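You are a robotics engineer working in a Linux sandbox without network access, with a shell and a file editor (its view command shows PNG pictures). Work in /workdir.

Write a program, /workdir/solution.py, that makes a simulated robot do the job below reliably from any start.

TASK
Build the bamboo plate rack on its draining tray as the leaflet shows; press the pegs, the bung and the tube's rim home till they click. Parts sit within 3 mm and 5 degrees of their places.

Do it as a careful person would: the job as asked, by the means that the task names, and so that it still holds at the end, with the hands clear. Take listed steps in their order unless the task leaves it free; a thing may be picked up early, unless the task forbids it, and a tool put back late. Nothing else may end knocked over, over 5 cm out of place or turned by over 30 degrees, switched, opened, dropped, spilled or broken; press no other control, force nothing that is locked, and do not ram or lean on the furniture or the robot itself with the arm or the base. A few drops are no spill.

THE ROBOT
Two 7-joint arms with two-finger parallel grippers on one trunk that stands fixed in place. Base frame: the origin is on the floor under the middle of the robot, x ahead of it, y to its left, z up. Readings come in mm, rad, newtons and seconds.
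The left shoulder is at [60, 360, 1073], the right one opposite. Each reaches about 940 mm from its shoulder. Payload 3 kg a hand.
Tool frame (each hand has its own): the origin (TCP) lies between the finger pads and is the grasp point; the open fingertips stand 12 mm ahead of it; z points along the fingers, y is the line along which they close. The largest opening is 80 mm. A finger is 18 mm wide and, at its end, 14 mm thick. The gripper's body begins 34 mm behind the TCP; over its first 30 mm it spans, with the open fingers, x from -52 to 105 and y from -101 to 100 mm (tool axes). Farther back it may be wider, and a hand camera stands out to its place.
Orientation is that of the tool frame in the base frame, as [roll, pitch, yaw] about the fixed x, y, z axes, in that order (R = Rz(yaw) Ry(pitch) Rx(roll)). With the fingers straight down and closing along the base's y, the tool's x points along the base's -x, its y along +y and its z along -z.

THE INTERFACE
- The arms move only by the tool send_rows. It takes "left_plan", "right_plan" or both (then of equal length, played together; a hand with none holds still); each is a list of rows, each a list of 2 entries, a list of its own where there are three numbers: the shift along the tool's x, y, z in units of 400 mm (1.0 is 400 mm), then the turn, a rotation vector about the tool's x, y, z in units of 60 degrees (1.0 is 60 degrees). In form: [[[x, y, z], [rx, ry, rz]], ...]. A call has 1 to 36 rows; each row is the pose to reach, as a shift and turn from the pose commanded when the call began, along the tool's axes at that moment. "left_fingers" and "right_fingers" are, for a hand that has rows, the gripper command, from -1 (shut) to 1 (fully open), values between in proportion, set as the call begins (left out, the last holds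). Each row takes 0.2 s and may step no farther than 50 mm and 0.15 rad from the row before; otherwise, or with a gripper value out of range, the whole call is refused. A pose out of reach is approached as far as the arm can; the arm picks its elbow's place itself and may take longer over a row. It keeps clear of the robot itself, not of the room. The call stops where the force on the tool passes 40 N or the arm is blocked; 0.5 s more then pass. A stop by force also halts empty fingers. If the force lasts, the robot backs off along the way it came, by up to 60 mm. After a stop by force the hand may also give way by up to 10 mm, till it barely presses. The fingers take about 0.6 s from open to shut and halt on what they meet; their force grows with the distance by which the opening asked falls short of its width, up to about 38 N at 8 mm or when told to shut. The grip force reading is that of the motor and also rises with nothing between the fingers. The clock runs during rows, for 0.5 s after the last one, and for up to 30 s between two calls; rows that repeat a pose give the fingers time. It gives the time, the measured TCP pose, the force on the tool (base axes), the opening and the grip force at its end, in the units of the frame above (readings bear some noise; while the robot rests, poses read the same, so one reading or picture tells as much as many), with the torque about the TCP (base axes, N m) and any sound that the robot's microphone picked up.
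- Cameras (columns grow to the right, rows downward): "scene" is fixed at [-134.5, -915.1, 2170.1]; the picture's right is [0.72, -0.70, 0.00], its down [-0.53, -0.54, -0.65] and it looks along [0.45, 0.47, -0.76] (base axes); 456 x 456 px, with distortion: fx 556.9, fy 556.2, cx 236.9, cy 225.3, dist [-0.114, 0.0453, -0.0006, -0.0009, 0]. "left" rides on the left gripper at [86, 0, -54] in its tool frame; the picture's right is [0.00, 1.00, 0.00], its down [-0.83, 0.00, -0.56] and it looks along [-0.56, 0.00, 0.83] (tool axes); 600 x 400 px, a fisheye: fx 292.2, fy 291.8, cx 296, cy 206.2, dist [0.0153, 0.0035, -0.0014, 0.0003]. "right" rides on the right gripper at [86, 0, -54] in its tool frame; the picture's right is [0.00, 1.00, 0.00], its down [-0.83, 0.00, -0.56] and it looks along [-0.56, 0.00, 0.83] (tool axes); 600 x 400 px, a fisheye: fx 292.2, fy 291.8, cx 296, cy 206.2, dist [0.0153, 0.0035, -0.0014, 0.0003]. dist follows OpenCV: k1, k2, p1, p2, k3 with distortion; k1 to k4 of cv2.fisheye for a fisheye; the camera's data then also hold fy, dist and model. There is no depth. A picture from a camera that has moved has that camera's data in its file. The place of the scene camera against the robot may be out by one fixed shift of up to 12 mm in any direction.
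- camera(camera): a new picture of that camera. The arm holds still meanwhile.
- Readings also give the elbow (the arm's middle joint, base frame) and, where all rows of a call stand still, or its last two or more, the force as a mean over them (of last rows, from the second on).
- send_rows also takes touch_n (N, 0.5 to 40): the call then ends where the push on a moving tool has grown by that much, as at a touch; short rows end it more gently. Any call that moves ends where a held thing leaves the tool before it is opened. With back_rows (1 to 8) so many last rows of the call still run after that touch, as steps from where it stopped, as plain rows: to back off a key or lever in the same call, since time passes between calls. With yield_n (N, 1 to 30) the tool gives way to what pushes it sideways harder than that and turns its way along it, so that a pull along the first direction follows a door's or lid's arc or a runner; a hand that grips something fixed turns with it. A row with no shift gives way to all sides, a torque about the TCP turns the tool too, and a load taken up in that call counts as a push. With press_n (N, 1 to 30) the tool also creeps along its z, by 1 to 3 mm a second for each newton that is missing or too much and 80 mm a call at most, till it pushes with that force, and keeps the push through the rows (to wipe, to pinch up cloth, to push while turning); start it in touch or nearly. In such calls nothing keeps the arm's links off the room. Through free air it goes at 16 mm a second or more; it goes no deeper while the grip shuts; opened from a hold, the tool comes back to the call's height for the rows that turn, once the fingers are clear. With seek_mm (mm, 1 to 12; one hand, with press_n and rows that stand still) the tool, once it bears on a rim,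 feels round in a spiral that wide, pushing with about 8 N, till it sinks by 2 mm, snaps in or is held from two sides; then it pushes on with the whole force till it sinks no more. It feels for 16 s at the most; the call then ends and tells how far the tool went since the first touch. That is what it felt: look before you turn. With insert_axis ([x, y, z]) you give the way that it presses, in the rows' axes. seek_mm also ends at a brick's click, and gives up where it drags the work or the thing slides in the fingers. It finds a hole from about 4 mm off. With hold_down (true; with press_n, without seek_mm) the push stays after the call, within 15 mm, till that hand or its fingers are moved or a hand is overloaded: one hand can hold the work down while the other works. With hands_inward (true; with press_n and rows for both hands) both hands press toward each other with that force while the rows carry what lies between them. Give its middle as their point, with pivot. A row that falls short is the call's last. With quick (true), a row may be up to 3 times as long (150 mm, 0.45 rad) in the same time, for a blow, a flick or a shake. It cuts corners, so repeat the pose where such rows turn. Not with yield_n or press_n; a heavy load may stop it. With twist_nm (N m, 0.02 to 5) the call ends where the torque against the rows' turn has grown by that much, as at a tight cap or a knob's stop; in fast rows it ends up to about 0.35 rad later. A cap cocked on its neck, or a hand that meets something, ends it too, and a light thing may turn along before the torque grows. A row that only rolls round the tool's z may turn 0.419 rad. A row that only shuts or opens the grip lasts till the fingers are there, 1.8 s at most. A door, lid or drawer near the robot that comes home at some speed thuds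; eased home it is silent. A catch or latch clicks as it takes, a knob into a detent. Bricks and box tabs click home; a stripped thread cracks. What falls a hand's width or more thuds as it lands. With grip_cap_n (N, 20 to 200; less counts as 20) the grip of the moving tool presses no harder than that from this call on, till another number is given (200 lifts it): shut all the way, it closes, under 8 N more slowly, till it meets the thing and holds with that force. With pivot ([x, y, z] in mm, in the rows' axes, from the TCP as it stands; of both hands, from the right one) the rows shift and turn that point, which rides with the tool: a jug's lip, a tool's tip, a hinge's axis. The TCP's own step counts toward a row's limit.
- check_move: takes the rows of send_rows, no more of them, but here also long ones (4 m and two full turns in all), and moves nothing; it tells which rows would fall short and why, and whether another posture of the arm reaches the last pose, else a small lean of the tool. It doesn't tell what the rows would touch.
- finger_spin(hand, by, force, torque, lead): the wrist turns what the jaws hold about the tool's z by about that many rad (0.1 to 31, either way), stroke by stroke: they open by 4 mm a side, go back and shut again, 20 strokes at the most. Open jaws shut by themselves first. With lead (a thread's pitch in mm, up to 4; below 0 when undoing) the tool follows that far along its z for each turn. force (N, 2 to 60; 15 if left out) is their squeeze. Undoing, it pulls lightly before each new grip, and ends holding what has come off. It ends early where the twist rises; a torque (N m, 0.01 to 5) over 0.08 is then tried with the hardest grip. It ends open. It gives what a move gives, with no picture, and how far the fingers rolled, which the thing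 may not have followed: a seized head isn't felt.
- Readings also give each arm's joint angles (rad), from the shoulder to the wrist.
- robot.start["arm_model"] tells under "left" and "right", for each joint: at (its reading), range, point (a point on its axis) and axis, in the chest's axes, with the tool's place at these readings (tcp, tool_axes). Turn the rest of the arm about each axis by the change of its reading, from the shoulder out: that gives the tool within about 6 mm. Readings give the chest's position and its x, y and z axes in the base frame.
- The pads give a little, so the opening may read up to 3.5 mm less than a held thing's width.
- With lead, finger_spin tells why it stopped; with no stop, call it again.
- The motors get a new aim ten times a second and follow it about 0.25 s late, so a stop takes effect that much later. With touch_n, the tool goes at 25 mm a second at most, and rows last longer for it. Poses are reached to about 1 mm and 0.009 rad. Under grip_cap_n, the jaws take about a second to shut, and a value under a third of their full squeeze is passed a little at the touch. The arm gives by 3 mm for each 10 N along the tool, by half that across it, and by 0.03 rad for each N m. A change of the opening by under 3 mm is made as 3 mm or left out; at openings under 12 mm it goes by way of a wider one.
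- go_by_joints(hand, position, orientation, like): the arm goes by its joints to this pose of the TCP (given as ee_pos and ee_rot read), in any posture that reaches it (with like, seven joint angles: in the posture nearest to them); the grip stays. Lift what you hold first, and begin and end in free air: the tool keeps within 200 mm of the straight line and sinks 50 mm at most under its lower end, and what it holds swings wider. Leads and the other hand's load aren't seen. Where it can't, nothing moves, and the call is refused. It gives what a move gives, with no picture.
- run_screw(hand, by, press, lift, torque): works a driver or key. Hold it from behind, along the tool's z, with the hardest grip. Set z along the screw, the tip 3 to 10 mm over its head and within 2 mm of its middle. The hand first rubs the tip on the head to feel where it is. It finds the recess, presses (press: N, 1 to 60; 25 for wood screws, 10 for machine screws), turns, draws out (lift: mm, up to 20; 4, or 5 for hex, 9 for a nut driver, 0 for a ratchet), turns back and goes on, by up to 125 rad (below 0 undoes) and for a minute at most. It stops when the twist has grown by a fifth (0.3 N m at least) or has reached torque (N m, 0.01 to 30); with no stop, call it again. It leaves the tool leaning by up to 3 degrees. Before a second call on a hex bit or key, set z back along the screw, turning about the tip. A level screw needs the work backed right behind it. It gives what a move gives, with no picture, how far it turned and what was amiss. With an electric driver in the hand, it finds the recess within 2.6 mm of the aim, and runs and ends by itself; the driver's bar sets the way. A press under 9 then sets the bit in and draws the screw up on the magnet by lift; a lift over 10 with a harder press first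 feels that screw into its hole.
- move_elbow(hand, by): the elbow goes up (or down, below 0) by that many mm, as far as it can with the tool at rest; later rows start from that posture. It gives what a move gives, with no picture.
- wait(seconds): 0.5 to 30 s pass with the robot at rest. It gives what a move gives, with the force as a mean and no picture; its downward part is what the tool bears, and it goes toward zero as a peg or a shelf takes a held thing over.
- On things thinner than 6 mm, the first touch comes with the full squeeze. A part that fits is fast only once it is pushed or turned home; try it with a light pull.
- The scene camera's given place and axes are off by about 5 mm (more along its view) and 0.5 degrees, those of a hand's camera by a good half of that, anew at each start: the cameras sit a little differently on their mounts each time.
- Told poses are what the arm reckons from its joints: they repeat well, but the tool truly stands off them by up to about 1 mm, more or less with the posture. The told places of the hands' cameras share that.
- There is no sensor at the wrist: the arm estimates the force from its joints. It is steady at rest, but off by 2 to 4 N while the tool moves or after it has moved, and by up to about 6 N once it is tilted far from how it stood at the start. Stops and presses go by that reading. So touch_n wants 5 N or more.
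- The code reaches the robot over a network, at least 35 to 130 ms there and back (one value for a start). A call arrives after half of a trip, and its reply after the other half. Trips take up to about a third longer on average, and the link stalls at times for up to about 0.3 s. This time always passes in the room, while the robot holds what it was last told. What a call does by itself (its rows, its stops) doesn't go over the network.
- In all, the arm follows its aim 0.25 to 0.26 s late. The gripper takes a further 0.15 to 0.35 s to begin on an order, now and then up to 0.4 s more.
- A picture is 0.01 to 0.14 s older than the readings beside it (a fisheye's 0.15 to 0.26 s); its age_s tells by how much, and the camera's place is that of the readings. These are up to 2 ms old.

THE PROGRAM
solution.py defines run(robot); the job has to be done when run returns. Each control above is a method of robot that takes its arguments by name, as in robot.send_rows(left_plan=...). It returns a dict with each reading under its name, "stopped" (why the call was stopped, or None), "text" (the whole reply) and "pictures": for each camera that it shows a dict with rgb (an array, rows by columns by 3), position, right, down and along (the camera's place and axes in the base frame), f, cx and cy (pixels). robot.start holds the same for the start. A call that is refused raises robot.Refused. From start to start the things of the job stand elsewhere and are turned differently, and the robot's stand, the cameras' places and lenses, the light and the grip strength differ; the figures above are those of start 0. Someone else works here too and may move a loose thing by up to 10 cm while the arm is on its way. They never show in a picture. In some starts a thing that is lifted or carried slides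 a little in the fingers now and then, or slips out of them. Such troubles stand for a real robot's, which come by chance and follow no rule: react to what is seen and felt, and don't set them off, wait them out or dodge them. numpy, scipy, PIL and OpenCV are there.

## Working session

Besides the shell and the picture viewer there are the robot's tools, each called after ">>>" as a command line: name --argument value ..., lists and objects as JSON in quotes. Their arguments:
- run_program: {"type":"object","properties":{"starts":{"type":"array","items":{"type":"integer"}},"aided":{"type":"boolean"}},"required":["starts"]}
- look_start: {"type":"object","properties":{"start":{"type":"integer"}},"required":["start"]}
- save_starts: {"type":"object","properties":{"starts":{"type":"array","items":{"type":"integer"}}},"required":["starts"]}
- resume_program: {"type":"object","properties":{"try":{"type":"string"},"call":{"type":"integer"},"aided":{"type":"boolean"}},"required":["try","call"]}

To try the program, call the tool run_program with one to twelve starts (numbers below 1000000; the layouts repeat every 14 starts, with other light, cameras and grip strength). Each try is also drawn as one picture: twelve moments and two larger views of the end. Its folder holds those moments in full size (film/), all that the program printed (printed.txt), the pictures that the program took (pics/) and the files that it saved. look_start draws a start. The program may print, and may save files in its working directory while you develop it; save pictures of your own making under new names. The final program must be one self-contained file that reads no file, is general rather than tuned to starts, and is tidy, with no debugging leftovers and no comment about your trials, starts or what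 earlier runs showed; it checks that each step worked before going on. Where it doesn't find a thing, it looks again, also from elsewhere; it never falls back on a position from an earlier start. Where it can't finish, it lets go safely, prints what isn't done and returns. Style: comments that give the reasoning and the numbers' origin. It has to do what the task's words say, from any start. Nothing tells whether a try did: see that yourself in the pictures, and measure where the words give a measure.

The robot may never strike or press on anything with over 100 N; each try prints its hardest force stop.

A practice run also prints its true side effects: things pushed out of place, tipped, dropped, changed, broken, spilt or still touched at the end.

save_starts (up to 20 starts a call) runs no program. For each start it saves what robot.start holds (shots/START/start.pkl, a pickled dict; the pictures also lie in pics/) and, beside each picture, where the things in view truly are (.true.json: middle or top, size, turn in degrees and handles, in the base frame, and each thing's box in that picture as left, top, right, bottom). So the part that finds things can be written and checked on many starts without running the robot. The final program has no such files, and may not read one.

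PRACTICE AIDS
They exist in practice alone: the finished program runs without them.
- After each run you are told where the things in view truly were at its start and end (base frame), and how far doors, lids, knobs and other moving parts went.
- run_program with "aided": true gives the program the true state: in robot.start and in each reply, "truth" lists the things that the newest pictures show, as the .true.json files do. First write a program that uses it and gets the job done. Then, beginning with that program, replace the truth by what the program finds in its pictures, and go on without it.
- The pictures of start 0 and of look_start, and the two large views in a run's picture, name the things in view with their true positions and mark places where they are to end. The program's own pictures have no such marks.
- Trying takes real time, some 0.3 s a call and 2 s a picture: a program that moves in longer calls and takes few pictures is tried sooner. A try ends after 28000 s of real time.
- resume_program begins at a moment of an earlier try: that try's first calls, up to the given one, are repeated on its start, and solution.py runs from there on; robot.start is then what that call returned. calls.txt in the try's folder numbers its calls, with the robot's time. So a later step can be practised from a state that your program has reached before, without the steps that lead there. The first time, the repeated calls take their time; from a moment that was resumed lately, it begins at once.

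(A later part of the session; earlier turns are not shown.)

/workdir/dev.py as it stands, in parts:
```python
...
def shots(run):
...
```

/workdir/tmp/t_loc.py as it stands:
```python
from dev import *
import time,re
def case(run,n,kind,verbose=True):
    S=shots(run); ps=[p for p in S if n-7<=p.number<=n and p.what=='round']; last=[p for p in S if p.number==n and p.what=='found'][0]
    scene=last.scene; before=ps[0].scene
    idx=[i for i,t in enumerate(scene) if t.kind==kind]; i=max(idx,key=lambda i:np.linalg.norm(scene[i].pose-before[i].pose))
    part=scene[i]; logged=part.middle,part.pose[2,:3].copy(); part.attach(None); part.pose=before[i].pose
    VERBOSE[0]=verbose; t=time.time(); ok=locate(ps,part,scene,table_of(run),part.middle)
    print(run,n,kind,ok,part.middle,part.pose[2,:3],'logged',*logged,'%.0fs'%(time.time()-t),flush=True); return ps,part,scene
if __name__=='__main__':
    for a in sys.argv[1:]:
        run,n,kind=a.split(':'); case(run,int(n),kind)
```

```bash
cd /workdir; cat src/d_arm.py; cat dev.py; cat tmp/ed.py
```

```text
# ----------------------------------------------------------------------------
# The arms: reach, the room that a hand takes up, and moves.
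# ----------------------------------------------------------------------------

FINGERS_DOWN = pose_of(pitch=180.0)
# Link lengths from arm_model: upper arm, forearm, and the wrist's offsets across and along the tool.
UPPER_ARM, FOREARM, WRIST_ACROSS, WRIST_ALONG = 326.6, 392.7, 88.0, 207.0
LEAST_SPAN = 290.0  # from the shoulder to the wrist; the elbow meets its end at 200, and swings aside before that
WRIST_RADIUS = 62.0  # of the balls that cover the wrist and the forearm
FULL_OPENING = 80.0


class Trouble(Exception):
    """A step did not work. It may name a thing that is to be looked for because of it."""

    def __init__(self, what, thing=None):
        super().__init__(what)
        self.thing = thing


def tool_pose(position, yaw, tilt=0.0, roll=0.0):
    """At yaw 0 the camera is on the robot's side of the fingers; tilt above 0 raises the camera."""
    return pose_of(position, yaw, tilt, roll) @ FINGERS_DOWN


@functools.cache
def hand_points(gap, play=0.0):
    """Points on the hand (tool frame), measured in pictures by the other hand; the fingers may open by play more."""
    def block(xs, ys, zs, step):
        axes = [np.linspace(*ends, int(np.ceil(abs(ends[1] - ends[0]) / step)) + 1) for ends in (xs, ys, zs)]
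        return np.stack(np.meshgrid(*axes), axis=-1).reshape(-1, 3)

    # The body's front, the box on its back, and the camera.
    parts = [block(both(19), both(92), (-34, -34), 12), block(both(26), both(102), (-48, -48), 14),
             block((-52, -28), both(16), (-43, -88), 16), block((80, 112), both(14), (-66, -78), 12),
             block((88, 100), both(14), (-47, -47), 10)]
    for sign in (-1, 1):
        parts.append(block((sign * 26, sign * 26), both(100), (-64, -100), 18))
        parts.append(block((sign * 31, sign * 31), both(95), (-122, -122), 18))
        inner, outer = gap / 2, (gap + play) / 2
        for half, ys, zs, step in ((9, (0, 14), (-6, 4), 10), (9, (0, 14), (12, 12), 3),
                                   (9.5, (10, 20), (-18, -18), 8), (10, (8, 26), (-29, -29), 10)):
            parts.append(block(both(half), (sign * (inner + ys[0]), sign * (outer + ys[1])), zs, step))
    return np.vstack(parts)


class Arm:
    def __init__(self, link, side):
        self.link, self.side = link, side
        self.sign = 1 if side == "left" else -1
        model, start = link.robot.start["arm_model"][side], link.robot.start
        self.shoulder = np.array(start["chest position"]) + np.array(model["point"][0]) @ np.array(start["chest axes"])
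        self.mount, self.last_picture = Mount(), None
        self.aim = self.tool  # the commanded pose, which rows start from
        self.failures = []  # tool poses at which taking or placing the present part did not work
        self.fell_short = False

    def reading(self, name):
        return self.link.reply[f"{self.side}_{name}"]

    @property
    def tool(self):
        roll, pitch, yaw = np.degrees(self.reading("ee_rot"))
        return pose_of(self.reading("ee_pos"), yaw, pitch, roll)

    pose = tool  # a held thing rides on the tool

    @property
    def gap(self):
        return self.reading("finger_gap")

    @contextlib.contextmanager
    def trying(self, tool):
        """Remember this tool pose as a failure, unless all goes well."""
        self.failures.append(tool)
        yield tool
        self.failures.pop()

    def posture(self, tools):
        """Reach to spare (mm), wrist bend and roll to spare (degrees), and balls that cover the wrist.

        The arm is taken to lie in the plane of the shoulder and the tool's axis, where it reaches farthest.
        """
        axis, offset = tools[..., :3, 2], tools[..., :3, 3] - self.shoulder
        along = np.sum(offset * axis, axis=-1, keepdims=True)
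        outward = unit(offset - along * axis)
        across = np.sum(offset * outward, axis=-1, keepdims=True)
        span = np.hypot(along - WRIST_ALONG, across - WRIST_ACROSS)
        at_wrist = np.arccos(np.clip((span ** 2 + FOREARM ** 2 - UPPER_ARM ** 2) / (2 * span * FOREARM), -1, 1))
        # The forearm's axis passes 12 degrees off the line from the elbow to the wrist.
        bend = np.arctan2(across - WRIST_ACROSS, along - WRIST_ALONG) - at_wrist - np.radians(12)
        roll = np.degrees(np.arctan2(np.sum(outward * tools[..., :3, 1], axis=-1),
                                     -np.sum(outward * tools[..., :3, 0], axis=-1)))
        # The last joint turns from -119 to 209 degrees (mirrored on the left); the one before bends to -33.
        roll_spare = 164 - np.abs(wrapped(self.sign * roll - 45))
        tip, forearm = tools[..., :3, 3], np.cos(bend) * axis + np.sin(bend) * outward
        wrist, hinge = tip - WRIST_ALONG * axis - WRIST_ACROSS * outward, np.cross(axis, outward)
        balls = np.stack([tip - 140 * axis, tip - WRIST_ALONG * axis, wrist - 50 * hinge, wrist + 50 * hinge,
                          wrist - 90 * forearm, wrist - 180 * forearm], axis=-2)
        return (UPPER_ARM + FOREARM - span)[..., 0], np.degrees(bend[..., 0]) + 33, roll_spare, balls

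    def heading(self, point):
        """The direction from the shoulder to a point, seen from above."""
        return np.degrees(np.arctan2(point[1] - self.shoulder[1], point[0] - self.shoulder[0]))

    def angles(self, tool):
        """Yaw, tilt and roll, the yaw counted the way that the wrist can turn."""
        angles = Rotation.from_matrix((tool @ FINGERS_DOWN)[:3, :3]).as_euler("ZYX", degrees=True)
        middle = self.heading(tool[:3, 3]) - self.sign * 45
        angles[0] = middle + wrapped(angles[0] - middle)
        return angles

    def within_reach(self, tool, spare=12.0):
        """The pose, drawn toward the shoulder or pushed from it as far as reach, elbow and wrist demand."""
        inward = unit((self.shoulder - tool[:3, 3]) * [1, 1, 0])
        for _ in range(100):
            reach, bend, _, _ = self.posture(tool)
            if spare <= reach <= UPPER_ARM + FOREARM - LEAST_SPAN and bend >= 6:
                break
            tool = shifted(tool, 2 * inward if reach < spare else -2 * inward)
        return tool

    def line(self, start, end, step=40.0):
        """Poses on a straight way, close enough for rows."""
        first, last = (np.r_[tool[:3, 3], self.angles(tool)] for tool in (start, end))
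        count = max(1, int(np.ceil(max(np.linalg.norm((last - first)[:3]) / step,
                                       np.linalg.norm((last - first)[3:]) / 7.5))))
        return [tool_pose(values[:3], *values[3:]) for values in np.linspace(first, last, count + 1)[1:]]

    def through(self, poses, step):
        return [tool for pair in zip(poses, poses[1:]) for tool in self.line(*pair, step)]

    def rows(self, way):
        """Poses as rows: shifts in units of 400 mm and turns in units of 60 degrees, in the tool's axes."""
        twists = [to_twist(inverse(self.aim) @ tool) for tool in way]
        return [[list(twist[:3] / 400), list(twist[3:] / (np.pi / 3))] for twist in twists]

    def follow(self, way, opening=None, settle=0, **options):
        """Send the poses, 20 a call so that no call turns by half a turn; returns why it stopped, if it did."""
        way = list(way) + [way[-1]] * settle
        if opening is not None:
            options[f"{self.side}_fingers"] = float(np.clip(2 * opening / FULL_OPENING - 1, -1, 1))
        for first in range(0, len(way), 20):
            part = way[first:first + 20]
            step = to_twist(inverse(self.aim) @ part[0])
            if np.linalg.norm(step[:3]) > 49 or np.linalg.norm(step[3:]) > 0.148:
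                self.fell_short = True
                return "the arm fell short of its way"
            stopped = self.link.call("send_rows", **{f"{self.side}_plan": self.rows(part)}, **options)["stopped"]
            # The commanded pose is never told. Readings scatter about it by 0.3 mm, so they only nudge
            # its estimate, unless a stop or a press has put it somewhere else.
            miss = to_twist(inverse(part[-1]) @ self.tool)
            near = not stopped and np.linalg.norm(miss[:3]) < 1.5 and np.linalg.norm(miss[3:]) < 0.012
            self.aim = part[-1] @ from_twist(0.3 * miss) if near else self.tool
            if stopped:
                return stopped
        return None

    def set_fingers(self, opening):
        return self.follow([self.aim], opening, settle=4)

    @property
    def twisted(self):
        """Whether the upper arm or the forearm has rolled so far out of the arm's plane that joints meet their ends."""
        joints = self.reading("joint angles")
        return self.fell_short or abs(joints[2]) > 0.8 or abs(joints[4]) > 2.4

    def untwist(self, tool):
        """By the joints to the posture in that plane, for a tool that points down at yaw 0 in free air."""
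        heading = float(-self.sign * np.radians(self.heading(tool[:3, 3])))
        self.link.call("go_by_joints", hand=self.side, position=list(tool[:3, 3]), orientation=[np.pi, 0, np.pi],
                       like=[heading, 0.3, 0, 1.9, 0, 1.0, heading])
        self.aim, self.fell_short = self.tool, False

    def picture(self):
        data = self.link.call("camera", camera=self.side)["pictures"][self.side]
        self.last_picture = Picture(data, self.tool, self.gap, self.mount)
        return self.last_picture


class Link:
    """The robot, with its latest readings."""

    def __init__(self, robot):
        self.robot, self.reply = robot, dict(robot.start)
        self.clicks = 0

    def call(self, name, **arguments):
        try:
            reply = getattr(self.robot, name)(**arguments)
        except self.robot.Refused as refusal:
            raise Trouble(f"{name} was refused ({refusal})") from refusal
        self.reply.update(reply)
        self.clicks += sum(line.startswith("heard") and ("snap" in line or "click" in line)
                           for line in reply["text"].splitlines())
        return reply
import glob,os,json,sys
exec(''.join(open(f).read() for f in sorted(glob.glob('/workdir/src/*.py'))))
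import geo
from geo import montage
np.set_printoptions(precision=2,suppress=True,linewidth=170)
MOUNTS={'left':Mount(),'right':Mount()}
CAM=np.eye(4); CAM[:3,:3]=Rotation.from_matrix(np.array([[0,1,0],[-.8272,0,-.5619],[-.5619,0,.8272]]).T).as_matrix(); CAM[:3,3]=[86,0,-54]
def pic(png,gap=80):
    d=geo.load(png); side='left' if 'left' in png else 'right'
    p=Picture(d,np.eye(4),gap,MOUNTS[side]); p.tool=p.told@inverse(CAM); p.hand.pose=p.tool; p.name=png; return p
def draw(p,things,others=(),scale=2,crop=None,reach=3,gain=1.0):
    im=cv2.resize(np.clip(p.rgb[:,:,::-1]*gain,0,255).astype(np.uint8),None,fx=scale,fy=scale,interpolation=cv2.INTER_CUBIC); allp=[]
    for t in things:
        e=find_edges(p,expected_edges(p,t,[o for o in list(things)+list(others) if o is not t]),reach)
        for q,n,o,f,pl in zip(e['pixels'],e['normals'],e['offset'],e['found'],e['plain']):
            c=(0,255,0) if f and abs(o)<0.7 else (0,255,255) if f and abs(o)<1.3 else (0,0,255) if pl else (255,0,255)
            x=(q+.5)*scale-.5; cv2.circle(im,(int(x[0]*16),int(x[1]*16)),int(16*max(1,scale/3)),c,-1,cv2.LINE_AA,4); allp.append(x)
    if crop and allp:
        a=np.array(allp); lo=np.maximum(a.min(0)-crop,0).astype(int); hi=(a.max(0)+crop).astype(int); im=im[lo[1]:hi[1],lo[0]:hi[0]]
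    return np.ascontiguousarray(im[::-1,::-1])
def show(t): return '%s %s yaw %.2f lean %.2f'%(t.kind,t.pose[:3,3],yaw_of(t.pose),lean_of(t.pose))
def fitdims(ps,make,x0,others=(),pose=None,prior=2.0,iters=4,reach=3):
    """least squares over free shape numbers; make(x) -> Thing with the same sample layout"""
    x=np.array(x0,float)
    for it in range(iters):
        t=make(x); rows=[];res=[];W=[]
        for p in ps:
            e=find_edges(p,expected_edges(p,t,list(others)),reach if it else reach+2); f=e['found']
            if not f.any(): continue
            eye=apply(inverse(t.pose),p.eye); P0,_=t.shape.edges_from(eye)
            from scipy.spatial import cKDTree
            J=[]
            for k in range(len(x)):
                y=x.copy(); y[k]+=1e-3; t2=make(y); P1,_=t2.shape.edges_from(apply(inverse(t2.pose),p.eye))
                idx=cKDTree(P1).query(e['points'][f])[1]
                d=(p.project(apply(t2.pose,P1[idx]))-e['pixels'][f])/1e-3
                J.append(np.sum(d*e['normals'][f],1))
            J=np.array(J).T; ok=np.abs(J).max(1)<30
            rows.append(J[ok]); res.append(e['offset'][f][ok]); W.append(e['weight'][f][ok])
        J=np.vstack(rows); r=np.concatenate(res); w=np.concatenate(W); dx=np.zeros(len(x))
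        for sc in (2,1,0.7,0.7):
            ww=w/(1+((r-J@dx)/sc)**2)**2
            A=J.T@(J*ww[:,None])+np.eye(len(x))/prior**2
            dx=np.linalg.solve(A,J.T@(ww*r)+(np.array(x0)-x)/prior**2)
        x+=dx
    return x,np.sqrt(np.diag(np.linalg.inv(A)))*0.5
import pickle
def shots(run):
    out=[]
    files=sorted(glob.glob(f'/workdir/runs/{run}*/shots.pkl')); folder=os.path.dirname(files[0])
    cams=[int(l.split()[0]) for l in open(folder+'/calls.txt') if l.strip().endswith('camera')]
    pngs=sorted([f for f in glob.glob(folder+'/pics/*.png') if '/000_' not in f],key=lambda f:int(os.path.basename(f).split('_')[0]))
    names=dict(zip(cams[::-1],pngs[::-1]))
    for s in pickle.load(open(files[0],'rb')):
        f=names[s['number']]
        m=Mount(); m.local=s['mount']; p=Picture(geo.load(f),s['tool'],s['gap'],m); p.sway.local=s['sway']; p.name=f
        scene=[Thing(k,pose) for k,pose,_ in s['scene']]
        for t,(k,pose,par) in zip(scene,s['scene']):
            t.held=isinstance(par,str)
            if isinstance(par,int): t.attach(scene[par])
        p.scene=scene; p.what=s['what']; p.kind=s['kind']; p.number=s['number']; out.append(p)
    return out
def view(run,numbers,scale=1.5,cols=2,gain=1.3):
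    ps={p.number:p for p in shots(run)}; ims=[]
    for n in numbers:
        p=ps[n]; im=draw(p,[t for t in p.scene if t.kind!='leaflet'],scale=scale,gain=gain)
        cv2.putText(im,f'{n} {p.what} {p.kind}',(5,22),0,0.7,(0,0,255),2); ims.append(im)
    montage(ims,cols)
class FakeLink:
    def __init__(s):
        st=pickle.load(open('/workdir/shots/0/start.pkl','rb'))
        class R: start=st
        s.robot=R; s.reply=dict(st)
def fake_arms():
    l=FakeLink(); return [Arm(l,'left'),Arm(l,'right')]
def scene_of(run,index=-1):
    s=pickle.load(open(sorted(glob.glob(f'/workdir/runs/{run}*/shots.pkl'))[0],'rb'))[index]
    scene=[Thing(k,pose) for k,pose,_ in s['scene']]
    for t,(k,pose,par) in zip(scene,s['scene']):
        if isinstance(par,int): t.attach(scene[par])
    return scene
def note(*w):
    if VERBOSE[0]:
        def f(x):
            if isinstance(x,(tuple,list)): return '('+' '.join(f(y) for y in x)+')'
            return '%.2f'%x if isinstance(x,(float,np.floating)) else str(x)
        print(*[f(x) for x in w])
VERBOSE=[True]
def table_of(run):
    s=pickle.load(open(sorted(glob.glob(f'/workdir/runs/{run}*/shots.pkl'))[0],'rb'))[-1]
    return cv2.boxPoints(cv2.minAreaRect(np.float32(s['table']).reshape(-1,2)))
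def lean_of(pose): return np.degrees(np.arccos(np.clip(pose[2, 2], -1, 1)))
def sub(path, old, new):
    s = open(path).read(); assert s.count(old) == 1, (path, old, s.count(old))
    open(path, 'w').write(s.replace(old, new))
def between(path, start, end, new):
    s = open(path).read(); assert s.count(start) == 1, (start, s.count(start)); i = s.index(start); j = s.index(end, i)
    open(path, 'w').write(s[:i] + new + s[j:])
A, B, C, T, D, P, J = ['/workdir/src/%s.py' % n for n in ('a_shapes', 'b_vision', 'c_search', 'c_trace', 'd_arm', 'e_plan', 'f_job')]
```

```bash
cd /workdir; cat src/e_plan.py
```

```text
# ----------------------------------------------------------------------------
# Planning: which hand takes a part, and how, so that it can also put it down.
# ----------------------------------------------------------------------------

# width: across the jaws; play: how much wider they open on the way in and out; tip: of the fingers above the part's
# underside; period: the turn after which it fits its seat again; entry: how far it sinks into the seat before release;
# within: a height over that place that it gets under only inside the seat, past any bevel or step at the edge.
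Grip = namedtuple("Grip", "width play tip period entry within")
GRIPS = {
    "foot": Grip(20.0, 18.0, 8.0, 180, BRACKET_TOP - TRAY_FLOOR, 2.3),
    "rail": Grip(22.0, 20.0, 6.0, 180, FOOT_HEIGHT - FOOT_NOTCH_FLOOR + RAIL_NOTCH, 4.5),
    "peg": Grip(13.0, 8.0, 50.0, 15, TENON, 8.4),
    "bung": Grip(21.0, 17.0, 9.5, 15, BUNG_STEM, 4.5),
    "sieve": Grip(54.0, 14.0, 4.0, 15, 3.0, 1.8),
    "tube": Grip(54.0, 18.0, 80.0, 15, SOCKET_TOP - TRAY_FLOOR - SIEVE_HEIGHT, 4.5),
    "rim": Grip(59.6, 14.4, 2.0, 180, RIM_SKIRT, 5.0),
}
# The fingers don't fit into the socket beside the sieve, so it sinks the rest of the way by itself.
SIEVE_FALL = SOCKET_TOP - TRAY_FLOOR - GRIPS["sieve"].entry
TILTS = (0.0, 20.0, 27.0, 34.0, 40.0, 45.0, 50.0)
MOST_TILT = 53.0  # beyond it the hand's body meets the table
LOOK_HEIGHT = 45.0  # of the tool above a grasp, for the picture before it
DETOUR = 2.0  # the cost of putting a part down on the way and taking it anew

# hold: the tool in the part's frame; pick and put: how the part leans in the jaws, from how it lay and from its goal.
Plan = namedtuple("Plan", "cost arm hold width pick goal put")
NO_PLAN = Plan(np.inf, *[None] * 6)


def cheapest(plans):
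    return min([NO_PLAN, *plans], key=lambda plan: plan.cost)


def shortfall(value, least, wish):
    """0 at the wish and above, 1 at the least that will do, endless below it."""
    return np.where(value < least, np.inf, np.maximum((wish - value) / (wish - least), 0) ** 2)


def hand_for(kind, width=None):
    """The room that the hand takes up as it opens and closes on a part."""
    return hand_points(width or GRIPS[kind].width, GRIPS[kind].play)


def rate_hand(tools, hand, scene):
    """How tight the room is for the hand's points at each of these poses."""
    world, is_tip = apply_all(tools, hand), hand[:, 2] > -10
    tips, body = world[:, is_tip], world[:, ~is_tip]
    # The fingertips have to work close over the table and the rack. Heights are known to 1 mm, places only to 3.
    rack = [thing for thing in scene if thing.lineage()[-1].kind == "tray" and thing.kind != "peg"]
    under = np.minimum(clearance(tips, 0, rack, 1.0), tips[..., 2].min(axis=1) - TABLE_Z)
    beside = clearance(tips + 3 * UP, 0, rack, 4.5)
    room = np.min([clearance(tips, 0, [thing for thing in scene if thing not in rack], 12.0),
                   clearance(body, 2, scene, 12.0), body[..., 2].min(axis=1) - TABLE_Z], axis=0)
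    able = (under >= 0.5) & (-tools[:, 2, 2] >= np.cos(np.radians(MOST_TILT)))
    return np.where(able, shortfall(room, 2.5, 12) + 3 * shortfall(beside, 0.5, 4.5), np.inf)


def rate(arm, tools, hand, scene):
    """How awkward each tool pose is for the arm, among these things."""
    shape, tools = tools.shape[:-2], tools.reshape(-1, 4, 4)
    cost = np.zeros(len(tools))
    for poses in (raised(tools, LOOK_HEIGHT), tools):
        reach, bend, roll, balls = arm.posture(poses)
        cost = np.maximum(cost, shortfall(reach, 4, 30) + shortfall(bend, 5, 35) + shortfall(roll, 22, 45))
    marks = np.array([(0, -25, 0), (0, 25, 0), (0, 0, -40)])
    for failed in arm.failures:  # what did not work once is better tried some other way
        apart = np.linalg.norm(apply_all(tools - failed, marks), axis=-1).max(axis=1)
        cost += np.exp(-(apart / 25) ** 2)
    able = np.isfinite(cost)
    cost[able] += (rate_hand(tools[able], hand, scene)
                   + shortfall(clearance(balls[able], WRIST_RADIUS, scene, 12.0), 2.5, 12))
    return cost.reshape(shape)


def rate_own_room(kind, holds, wish):
    """How near the hand's body comes to the part that it holds."""
    points = hand_points(GRIPS[kind].width)
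    return shortfall(clearance(apply_all(holds, points[points[:, 2] < -30]), 0, [Thing(kind, np.eye(4))]), 3, wish)


def resting_places(kind, posture, yaws, scene, table):
    """Free places on the table for a part in this posture, and how cramped or near the edge each is."""
    spots = itertools.product(range(540, 861, 40), range(-560, 561, 40), yaws)
    places = np.array([pose_of((x, y, 0), yaw) for x, y, yaw in spots]) @ posture
    points = SHAPES[kind].points
    points = apply_all(places, points[::len(points) // 40])
    costs = (shortfall(clearance(points, 0, scene, 130.0), 22, 130)
             + shortfall(inside(table, points).min(axis=1), 20, 130))
    return places[np.isfinite(costs)], costs[np.isfinite(costs)]


# -- upright parts ------------------------------------------------------------


def tip_depth(tilt):
    """How far the fingers' lowest corner (12 mm ahead, 9 mm aside) lies under the TCP."""
    return 12 * np.cos(np.radians(tilt)) + 9 * np.abs(np.sin(np.radians(tilt)))


@functools.cache
def holds_of(kind):
    """Tool poses in the part's frame (by yaw, then all the rest), and how much less good each is."""
    offsets = np.arange(-90, 91, 15) if kind == "rail" else (-62, -15, 0, 15, 62) if kind == "foot" else [0]
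    # With the camera lowered the seat is seen poorly; but a peg wedged in among others may leave no choice.
    choices = list(itertools.product(TILTS + (-20.0,) * (kind == "peg"), offsets))
    holds = np.array([tool_pose((offset, 0, GRIPS[kind].tip + tip_depth(tilt)), 0, tilt) for tilt, offset in choices])
    costs = np.array([0.3 * (tilt / 45) ** 2 + 0.5 * (offset / 90) ** 2 + 1.5 * (tilt < 0) for tilt, offset in choices])
    turns = np.array([pose_of(yaw=yaw) for yaw in range(0, 360, 180 if kind in BARS else 15)])
    return turns[:, None] @ holds, costs + rate_own_room(kind, holds, 6)


def rolls_of(kind):
    """A bar at the end of the reach may be taken or set down leaning: 12 degrees gain 40 mm.

    So leaning, a foot has 0.9 mm to spare between its brackets, a rail only 0.4 in its notches.
    """
    angles = (0, -6, 6, -12, 12) if kind in BARS else (0,)
    rolls = [pose_of((0, 0, 3 + 10 * abs(np.sin(np.radians(angle)))), roll=angle) @ pose_of((0, 0, -3))
             for angle in angles]
    return np.array(rolls), (np.array(angles) / (7 if kind == "rail" else 10)) ** 2


def rate_holds(arm, kind, pose, holds, scene):
    """The cost of each hold on a part at this pose, and the best roll for it."""
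    rolls, costs = rolls_of(kind)
    rated = rate(arm, pose @ rolls[:, None, None] @ holds, hand_for(kind), scene)
    rated += costs[:, None, None]
    return rated.min(axis=0), rolls[rated.argmin(axis=0)]


def rate_picks(arms, kind, pose, scene):
    """For each arm and hold, the cost of taking a part from this pose, and the roll to take it with."""
    holds, costs = holds_of(kind)
    rated = {arm: rate_holds(arm, kind, pose, holds, scene) for arm in arms}
    return {arm: (picks + costs, rolls) for arm, (picks, rolls) in rated.items()}


def release_pose(goal):
    return raised(goal.pose, SIEVE_FALL * (goal.kind == "sieve" and goal.parent is not None))


def rate_puts(arms, goal, scene):
    """The same for setting a part down."""
    return {arm: rate_holds(arm, goal.kind, release_pose(goal), holds_of(goal.kind)[0], scene) for arm in arms}


def least_of(rated):
    return min(costs.min() for costs, _ in rated.values())


def combine(part, picks, goal, puts):
    """The best plan from these costs. The part may arrive turned by any multiple of its period."""
    holds, grip, plans = holds_of(part.kind)[0], GRIPS[part.kind], []
    for arm, turn in itertools.product(picks, range(0, 360, grip.period)):
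        put_costs, put_rolls = (np.roll(values, -turn * len(holds) // 360, axis=0) for values in puts[arm])
        spin = pose_of(yaw=turn)
        total = picks[arm][0] + put_costs + abs(wrapped(yaw_of(goal.pose @ spin) - yaw_of(part.pose))) / 5000
        best = np.unravel_index(total.argmin(), total.shape)
        turned_goal = Thing(part.kind, goal.pose @ spin, parent=goal.parent)
        plans.append(Plan(total[best], arm, holds[best], grip.width, picks[arm][1][best],
                          turned_goal, inverse(spin) @ put_rolls[best] @ spin))
    return cheapest(plans)


def plan_move(arms, part, seat, scene, table):
    """How to take an upright part, and where to: its seat, or a resting place if no one hold serves both ends."""
    kind = part.kind
    picks, puts = rate_picks(arms, kind, part.pose, scene), rate_puts(arms, seat, scene)
    best = combine(part, picks, seat, puts)
    least = DETOUR + least_of(picks) + least_of(puts)
    if np.isinf(least_of(puts)):
        raise Trouble(f"no hand can get at the {kind}'s place")
    if kind == "peg" or best.cost <= least:  # a peg does not stand safely by itself
        return best
    yaws = range(0, 180, 30) if kind in BARS else range(0, 180, 60) if kind == "rim" else (0,)
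    places, _ = resting_places(kind, raised(np.eye(4), TABLE_Z), yaws, scene, table)
    # Both arms reach best in the middle of the table's near side.
    for pose in sorted(places, key=lambda pose: np.hypot(pose[0, 3] - 500, pose[1, 3]))[:60]:
        rest = Thing(kind, pose)
        first = combine(part, picks, rest, rate_puts(arms, rest, scene))
        if first.cost + DETOUR < best.cost:
            second = combine(rest, rate_picks(arms, kind, pose, scene), seat, puts)
            best = cheapest([best, first._replace(cost=first.cost + DETOUR + second.cost)])
        if best.cost < least + 0.5:
            break
    return best


# -- fallen parts -------------------------------------------------------------
# Near the table the hand can tilt by some 45 degrees either way about the line that the jaws close along,
# but hardly at all about any other. So a part is righted by quarter turns about that line.

PAD = np.array(list(itertools.product(range(-7, 8, 2), [0], range(-10, 11, 2))), float)  # 2 mm inside its edges


def turns_to_go(kind, pose):
    """How many quarter turns a part is from upright; a bar on its side or back has to go by way of its end."""
    along, _, up = pose[2, :3]
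    half_way = abs(along) > 0.7 if kind in BARS else up > -0.7
    return 0 if up > 0.7 else 1 if half_way else 2


def laid(kind, closing):
    """The part's pose with its middle at the origin, its axis along x, and this direction in it along y."""
    pose, axis = np.eye(4), AXES[kind]
    closing = unit(closing - axis * (closing @ axis))
    pose[:3, :3] = axis, closing, np.cross(axis, closing)
    return pose @ pose_of(-SHAPES[kind].middle)


def closings_of(part):
    """The directions in a part that the jaws could close along, as it lies."""
    up = part.pose[2, :3]
    if part.kind in BARS:
        return [direction for direction in np.vstack([np.eye(3)[1:], -np.eye(3)[1:]]) if abs(direction @ up) < 0.75]
    # A lying one may be taken with the hand rolled by up to 35 degrees about it, which gains reach.
    angles = np.arctan2(up[1], up[0]) + np.radians(np.add.outer((0, 180), (0, 30, 55, 70, 90, 110, 125, 150))).ravel()
    return [direction for direction in np.c_[np.cos(angles), np.sin(angles), 0 * angles] if abs(direction @ up) < 0.6]


def pinches(kind, closing, width, pose):
    """The holds along this closing direction that clear the table at this pose, and how poorly each holds."""
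    frame, half = laid(kind, closing), np.ptp(SHAPES[kind].points @ AXES[kind]) / 2
    step = max(3, half / 6)
    spots = itertools.product(np.arange(-6, 7) * step, [0], range(-15, 16, 3))
    spots = np.array([pose_of(spot) for spot in spots])
    holds = inverse(frame) @ spots[:, None] @ np.array([tool_pose((0, 0, 0), 0, tilt) for tilt in range(0, 360, 5)])
    holds = holds[-(pose @ holds)[..., 2, 2] > np.cos(np.radians(MOST_TILT))]
    part = Thing(kind, np.eye(4))
    touch = np.all([distance_to(part, apply_all(holds, PAD + (0, side * (width / 2 - 0.1), 0))) < 0.01
                    for side in (-1, 1)], axis=0)
    # A long patch in the middle of the pads holds best, and best of all near the part's middle.
    shares = touch / np.maximum(touch.sum(axis=1, keepdims=True), 1)
    centres = shares @ PAD
    length = np.sqrt(12 * np.maximum(shares @ np.sum(PAD ** 2, axis=1) - np.sum(centres ** 2, axis=1), 0))
    costs = (shortfall(length, 5, 18) + 0.5 * np.sum(centres ** 2, axis=1) / 10 ** 2
             + 0.5 * ((frame @ holds)[:, 0, 3] / 90) ** 2)
    holds, costs = holds[np.isfinite(costs)], costs[np.isfinite(costs)]
    costs += 2 * rate_own_room(kind, holds, 18)  # the hand must not brush a bar that stands on its end
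    able = np.isfinite(costs + rate_hand(pose @ holds, hand_for(kind, width), []))
    return holds[able], costs[able]


def postures_of(kind, closing):
    """Each way to set a part down over the origin with this direction level: its pose, its lean, and the cost."""
    shape = SHAPES[kind]
    for quarter in range(4):
        pose = rested(kind, pose_of(pitch=90 * quarter) @ laid(kind, closing))
        # A small, low part rights itself from a lean; the bung, which tips soonest, from 24 degrees.
        # The sieve on its edge does so from 9, and only leaning does it keep the hand's camera off the table.
        squat = kind not in BARS + ("peg",) and np.ptp(apply(pose, shape.points)[:, 2]) < 25
        for lean in (0, -6, 6, -12, 12) if squat else (0, -5, 5) if kind == "sieve" else (0,):
            leaning = rested(kind, turned(pose, pose_of(pitch=lean), (0, 0, TABLE_Z)))
            yield pose, inverse(pose) @ leaning, 2 * DETOUR * (1 + turns_to_go(kind, pose)) + abs(lean) / 20


def turns_of(part):
    """Each way to close the jaws on a part: width, the lean they give it, holds, and the postures to leave it in.

    With each posture come its lean and the cost of each hold, as far as the table alone decides that.
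    """
    kind = part.kind
    for closing in closings_of(part):
        width = np.ptp(part.shape.points @ closing) if kind in BARS else GRIPS[kind].width
        direction = part.pose[:3, :3] @ closing
        # The jaws may close level on a bar that leans sideways; they turn it as they do.
        slope = np.arcsin(direction[2])
        for angle in (0, slope) if kind in BARS and abs(slope) > 0.05 else (0,):
            pose = turned(part.pose, from_twist(np.r_[0, 0, 0, angle * unit(np.cross(UP, direction))]), part.middle)
            holds, costs = pinches(kind, closing, width, pose)
            if len(holds):
                yield width, inverse(part.pose) @ pose, holds, [
                    (posture, lean, costs + abs(angle) + abs(slope) + cost
                     + rate_hand(posture @ lean @ holds, hand_for(kind, width), []))
                    for posture, lean, cost in postures_of(kind, closing)]


def find_rest(arms, plan, part, scene, table):
    """Complete a plan, whose goal is as yet a posture over the origin, with a roomy place near by."""
    kind, hand = part.kind, hand_for(part.kind, plan.width)
    places, costs = resting_places(kind, plan.goal.pose, range(0, 360, 30), scene, table)
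    costs += np.linalg.norm(places[:, :2, 3] - part.middle[:2], axis=1) / 600
    costs += rate(plan.arm, places @ plan.put @ plan.hold, hand, scene)
    for failed in plan.arm.failures:  # something unseen may stand there
        costs += 2 * np.exp(-(np.linalg.norm(places[:, :2, 3] - failed[:2, 3], axis=1) / 120) ** 2)
    if not np.isfinite(costs).any():
        return NO_PLAN
    best = np.argsort(costs)[:300]
    places, costs, to_go = places[best], costs[best], turns_to_go(kind, plan.goal.pose)
    if to_go:  # a hand has to be able to turn it further from there
        onward = [holds[rated.argmin()] for _, _, holds, endings in turns_of(plan.goal) for posture, _, rated in endings
                  if turns_to_go(kind, posture) < to_go and np.isfinite(rated).any()]
        retakes = [rate(arm, places @ hold, hand, scene) for arm in arms for hold in onward]
        costs += np.min(retakes, axis=0) if retakes else np.inf
    return plan._replace(cost=plan.cost + costs.min(), goal=Thing(kind, places[costs.argmin()]))


def plan_turn(arms, part, scene, table):
    """Take a part however it lies, and set it down in the open, a quarter turn nearer to upright if that can be."""
    plans = {}
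    for (width, pick, holds, endings), arm in itertools.product(turns_of(part), arms):
        picks = rate(arm, part.pose @ pick @ holds, hand_for(part.kind, width), scene)
        for posture, lean, costs in endings:
            best = (picks + costs).argmin()
            plan = Plan(picks[best] + costs[best], arm, holds[best], width, pick, Thing(part.kind, posture), lean)
            key = arm, turns_to_go(part.kind, posture)
            plans[key] = cheapest([plans.get(key, NO_PLAN), plan])
    best = NO_PLAN
    for plan in sorted(plans.values(), key=lambda plan: plan.cost):
        if plan.cost < best.cost:
            best = cheapest([best, find_rest(arms, plan, part, scene, table)])
    return best


def plan_aside(arms, part, scene, table):
    """Where to set down a part that is already in the hand."""
    arm, hold = part.parent, inverse(part.local)
    closing = np.round(hold[:3, 1]) if part.kind in BARS else hold[:3, 1]
    plans = [Plan(cost, arm, hold, arm.gap, None, Thing(part.kind, posture), lean)
             for posture, lean, cost in postures_of(part.kind, closing)]
    return cheapest(find_rest(arms, plan, part, scene, table) for plan in plans)


def plan_step(arms, part, seat, scene, table):
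    """The next move that brings a part nearer to its seat."""
    scene = [thing for thing in scene if thing is not part]
    is_ready = seat.parent and not turns_to_go(part.kind, part.pose)
    plan = plan_move(arms, part, seat, scene, table) if is_ready else NO_PLAN
    return plan if plan.arm else plan_turn(arms, part, scene, table)


# -- pressing and sliding -----------------------------------------------------


def pressing_on(spot):
    """Tool poses with the fingertips bearing on a spot from above, and how much less good each is."""
    choices = np.array(list(itertools.product(range(0, 360, 15), TILTS)))
    # A tilted finger bears with its lower edge.
    tools = [tool_pose(spot, yaw, tilt) @ pose_of((9 * (tilt > 0), 0, -12)) for yaw, tilt in choices]
    return np.array(tools), (choices[:, 1] / 45) ** 2


def plan_push(arms, seat, offsets, opening, scene):
    """An arm, and the tool pose at which its fingertips would bear on the top of a part in this seat.

    Of the offsets along the part, the first will be used if it can be.
    """
    best = (np.inf, None, None)
    for (rank, offset), arm in itertools.product(enumerate(offsets), arms):
        tools, costs = pressing_on(apply(seat.pose, (offset, 0, seat.shape.high[2])))
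        costs += 3 * rank + rate(arm, tools, hand_points(opening), scene)
        costs += np.linalg.norm(tools - arm.tool, axis=1) @ [0.05, 0.05, 0.05, 1 / 300]  # from where the hand is
        best = min(best, (costs.min(), arm, tools[costs.argmin()]), key=lambda entry: entry[0])
    return best[1:]


def plan_drag(arms, part, scene, table):
    """How to draw a part that no hand can take to where one can, by its top: arm, tool pose and shift."""
    points, best = part.points, (np.inf, None, None, None)
    holds = [(width, pick @ hold) for width, pick, holds, _ in turns_of(part) for hold in holds]
    if np.ptp(points[:, 2]) > 60 or not holds:  # a tall one would only fall over
        return best[1:]
    hand = hand_for(part.kind, max(width for width, _ in holds))
    grasps = part.pose @ np.array([holds[index][1] for index in RANDOM.permutation(len(holds))[:300]])
    tops = points[points[:, 2] > points[:, 2].max() - 0.5]
    middle, presses = tops.mean(axis=0), []
    for spot in [middle, *(middle + 0.8 * (RANDOM.permutation(tops)[:6] - middle))]:
        tools, costs = pressing_on(spot)  # the farther from its middle, the more it will swing round
        presses += zip(costs / 3 + np.linalg.norm(spot - middle) / 60, tools)
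    costs, tools = map(np.array, zip(*presses))
    starts = {arm: costs + rate(arm, tools, hand_points(0), scene) for arm in arms}
    for length, heading in itertools.product((25, 50, 80, 120), range(0, 360, 20)):
        shift = apply(pose_of(yaw=heading), (length, 0, 0))
        on_way = points + np.linspace(2 * UP, shift + 2 * UP, length // 4)[1:, None]
        if clearance(on_way, 0, scene).min() < -1 or inside(table, points + shift).min() < 0:
            continue
        cost = length / 60 + min(rate(arm, shifted(grasps, shift), hand, scene).min() for arm in arms)
        for arm in arms if cost < best[0] else ():
            few = np.argsort(starts[arm])[:100]
            rated = cost + starts[arm][few] + rate(arm, shifted(tools[few], shift), hand_points(0), scene)
            best = min(best, (rated.min(), arm, tools[few[rated.argmin()]], shift), key=lambda entry: entry[0])
    return best[1:]


WALL_WIDTH, WALL_OPENING = 3.0, 16.0


def wall_holds():
    """Pinches of the tray's wall away from brackets, boss and socket, the fingertips 1.5 mm over its floor."""
    x, y = np.array(TRAY_HALF) - WALL_WIDTH / 2
    spots = [(along, sign * y, 0) for along in (-90, -40, 10) for sign in (-1, 1)] + [(-x, 0, 90), (x, -20, 90)]
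    return np.array([tool_pose((x, y, TRAY_FLOOR + 1.5 + tip_depth(tilt)), yaw + turn, tilt)
                     for (x, y, yaw), turn, tilt in itertools.product(spots, (0, 180), (0, 20, 34))])


def reach_cost(arms, pose):
    """How awkward the worst seat would be with the tray at this pose. The hand brings the sieve past the pegs."""
    tray = Thing("tray", pose)
    pegs = [Thing("peg", pose @ rail @ peg) for rail in SEATS["rail"] for peg in SEATS["peg"]]
    return max(least_of(rate_puts(arms, Thing(kind, pose @ seat, parent=tray), [tray] + pegs * (kind == "sieve")))
               for kind in ("bung", "foot", "rail", "sieve") for seat in SEATS[kind])


def plan_pull(arms, tray, origin, scene, table):
    """A short, free slide of the tray that brings all seats into easy reach, if one is needed: arm, hold and shift."""
    best = (reach_cost(arms, tray.pose), None, None, None)
    if best[0] < 1.2:
        return best[1:]
    others, tools = [thing for thing in scene if tray not in thing.lineage()], tray.pose @ wall_holds()
    hand = hand_points(WALL_OPENING)
    starts = {arm: rate(arm, tools, hand, [thing for thing in scene if thing is not tray]) for arm in arms}
    for length, heading in itertools.product((32, 47, 60, 80), range(135, 226, 15)):
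        shift = apply(pose_of(yaw=heading), (length, 0, 0))
        # If it can be helped, the tray stays within 5 cm of where it was found.
        cost = (length / 100) ** 2 + 3 * (np.linalg.norm(tray.middle + shift - origin) > 50)
        on_way = [Thing("tray", shifted(tray.pose, share * shift)) for share in (0.5, 1)]
        if (cost >= best[0] or inside(table, on_way[-1].points).min() < 5
                or any(overlaps(thing, others, depth=-4.0) for thing in on_way)):
            continue
        cost += reach_cost(arms, on_way[-1].pose)
        for arm in arms if cost < best[0] else ():
            rated = cost + np.maximum(starts[arm], rate(arm, shifted(tools, shift), hand, others))
            best = min(best, (rated.min(), arm, wall_holds()[rated.argmin()], shift), key=lambda entry: entry[0])
    return best[1:]
```

```bash
cd /workdir; cp -r src old/src12; cat tmp/t_f.py; ./py tmp/t_loc.py 049_start99:396:sieve 2>&1 | cut -c1-400
```

```text
from dev import *
run=sys.argv[1]; ns=[int(a) for a in sys.argv[2:]]
ims=[]
for p in shots(run):
    if p.number in ns and p.what=='round':
        im=np.ascontiguousarray(cv2.resize(p.rgb[60:340,130:470,::-1],None,fx=2.4,fy=2.4,interpolation=cv2.INTER_CUBIC)[::-1,::-1]); ims.append(im)
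montage(ims,2)
   trace sieve 0.92 [ 739.22 -213.8   765.29] [ 0.97 -0.2   0.17]
   fits sieve ((0.02 132.65) (0.12 86.32) (0.12 97.35) (0.12 90.15) (0.06 102.61) (0.10 84.20) (0.10 102.01) (0.10 91.30) (0.06 110.55) (0.13 90.66) (0.12 108.12) (0.10 92.41) (0.13 108.62) (0.09 90.59) (0.09 98.48) (0.07 93.86) (0.06 109.02) (0.13 61.12) (0.11 119.68))
   fits sieve ((0.30 25.34) (0.11 86.34) (0.14 62.87) (0.23 33.64))
   trace sieve 0.70 [ 725.01 -215.04  765.33] [ 0.98 -0.16  0.13]
   fits sieve ((0.05 118.92) (0.12 85.89) (0.10 103.08) (0.11 92.68) (0.11 105.07) (0.16 88.75) (0.12 99.55) (0.15 94.83) (0.14 106.35) (0.12 99.31) (0.13 100.45) (0.13 101.86) (0.12 108.20) (0.18 90.10) (0.17 92.94) (0.16 88.20) (0.13 96.73) (0.09 91.17) (0.14 104.83))
   fits sieve ((0.18 27.53) (0.10 91.83) (0.16 89.73) (0.23 33.64))
   trace sieve 0.62 [ 748.83 -109.6   765.31] [-0.98 -0.05  0.21]
   fits sieve ((0.08 115.58) (0.05 59.41) (0.06 68.57) (0.05 68.41) (0.12 72.73) (0.10 72.02) (0.12 85.66) (0.07 69.60) (0.14 88.93) (0.09 67.18) (0.13 93.50) (0.08 67.65) (0.16 85.00) (0.12 61.70) (0.16 79.89) (0.03 50.47) (0.14 61.84) (0.02 31.90) (0.12 92.67))
   fits sieve ((0.02 29.49) (0.03 43.94) (0.03 34.15) (0.23 33.64))
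049_start99 396 sieve False [ 758.95 -219.26  744.53] [-0. -0.  1.] logged [ 758.95 -219.26  744.53] [-0. -0.  1.] 6s
```

```bash
cd /workdir; ./py tmp/t_f.py 049_start99 392 393 394 395 396 389 390 391 >/dev/null 2>&1; ./py -c "
from dev import *
print([(p.number,p.what) for p in shots('049_start99') if p.number>375])"
```

```text
[(377, 'refit'), (390, 'round'), (392, 'round'), (394, 'round'), (396, 'round'), (396, 'refit'), (396, 'refit'), (396, 'found'), (416, 'round'), (418, 'round'), (420, 'round'), (422, 'round'), (422, 'refit'), (422, 'found'), (434, 'round'), (436, 'round'), (438, 'round'), (440, 'round'), (440, 'refit'), (440, 'refit'), (440, 'found'), (460, 'round'), (462, 'round'), (464, 'round'), (466, 'round'), (466, 'refit'), (466, 'found'), (476, 'round'), (478, 'round'), (480, 'round'), (482, 'round'), (482, 'refit'), (482, 'refit'), (482, 'found'), (502, 'round'), (504, 'round'), (506, 'round'), (508, 'round'), (508, 'refit'), (508, 'found'), (518, 'round'), (520, 'round'), (522, 'round'), (524, 'round'), (524, 'refit'), (524, 'refit'), (524, 'found'), (544, 'round'), (546, 'round'), (548, 'round'), (550, 'round'), (550, 'refit'), (550, 'found'), (560, 'round'), (562, 'round'), (564, 'round'), (566, 'round'), (566, 'refit'), (566, 'refit'), (566, 'found'), (586, 'round'), (588, 'round'), (590, 'round'), (592, 'round'), (592, 'refit'), (592, 'found')]
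```

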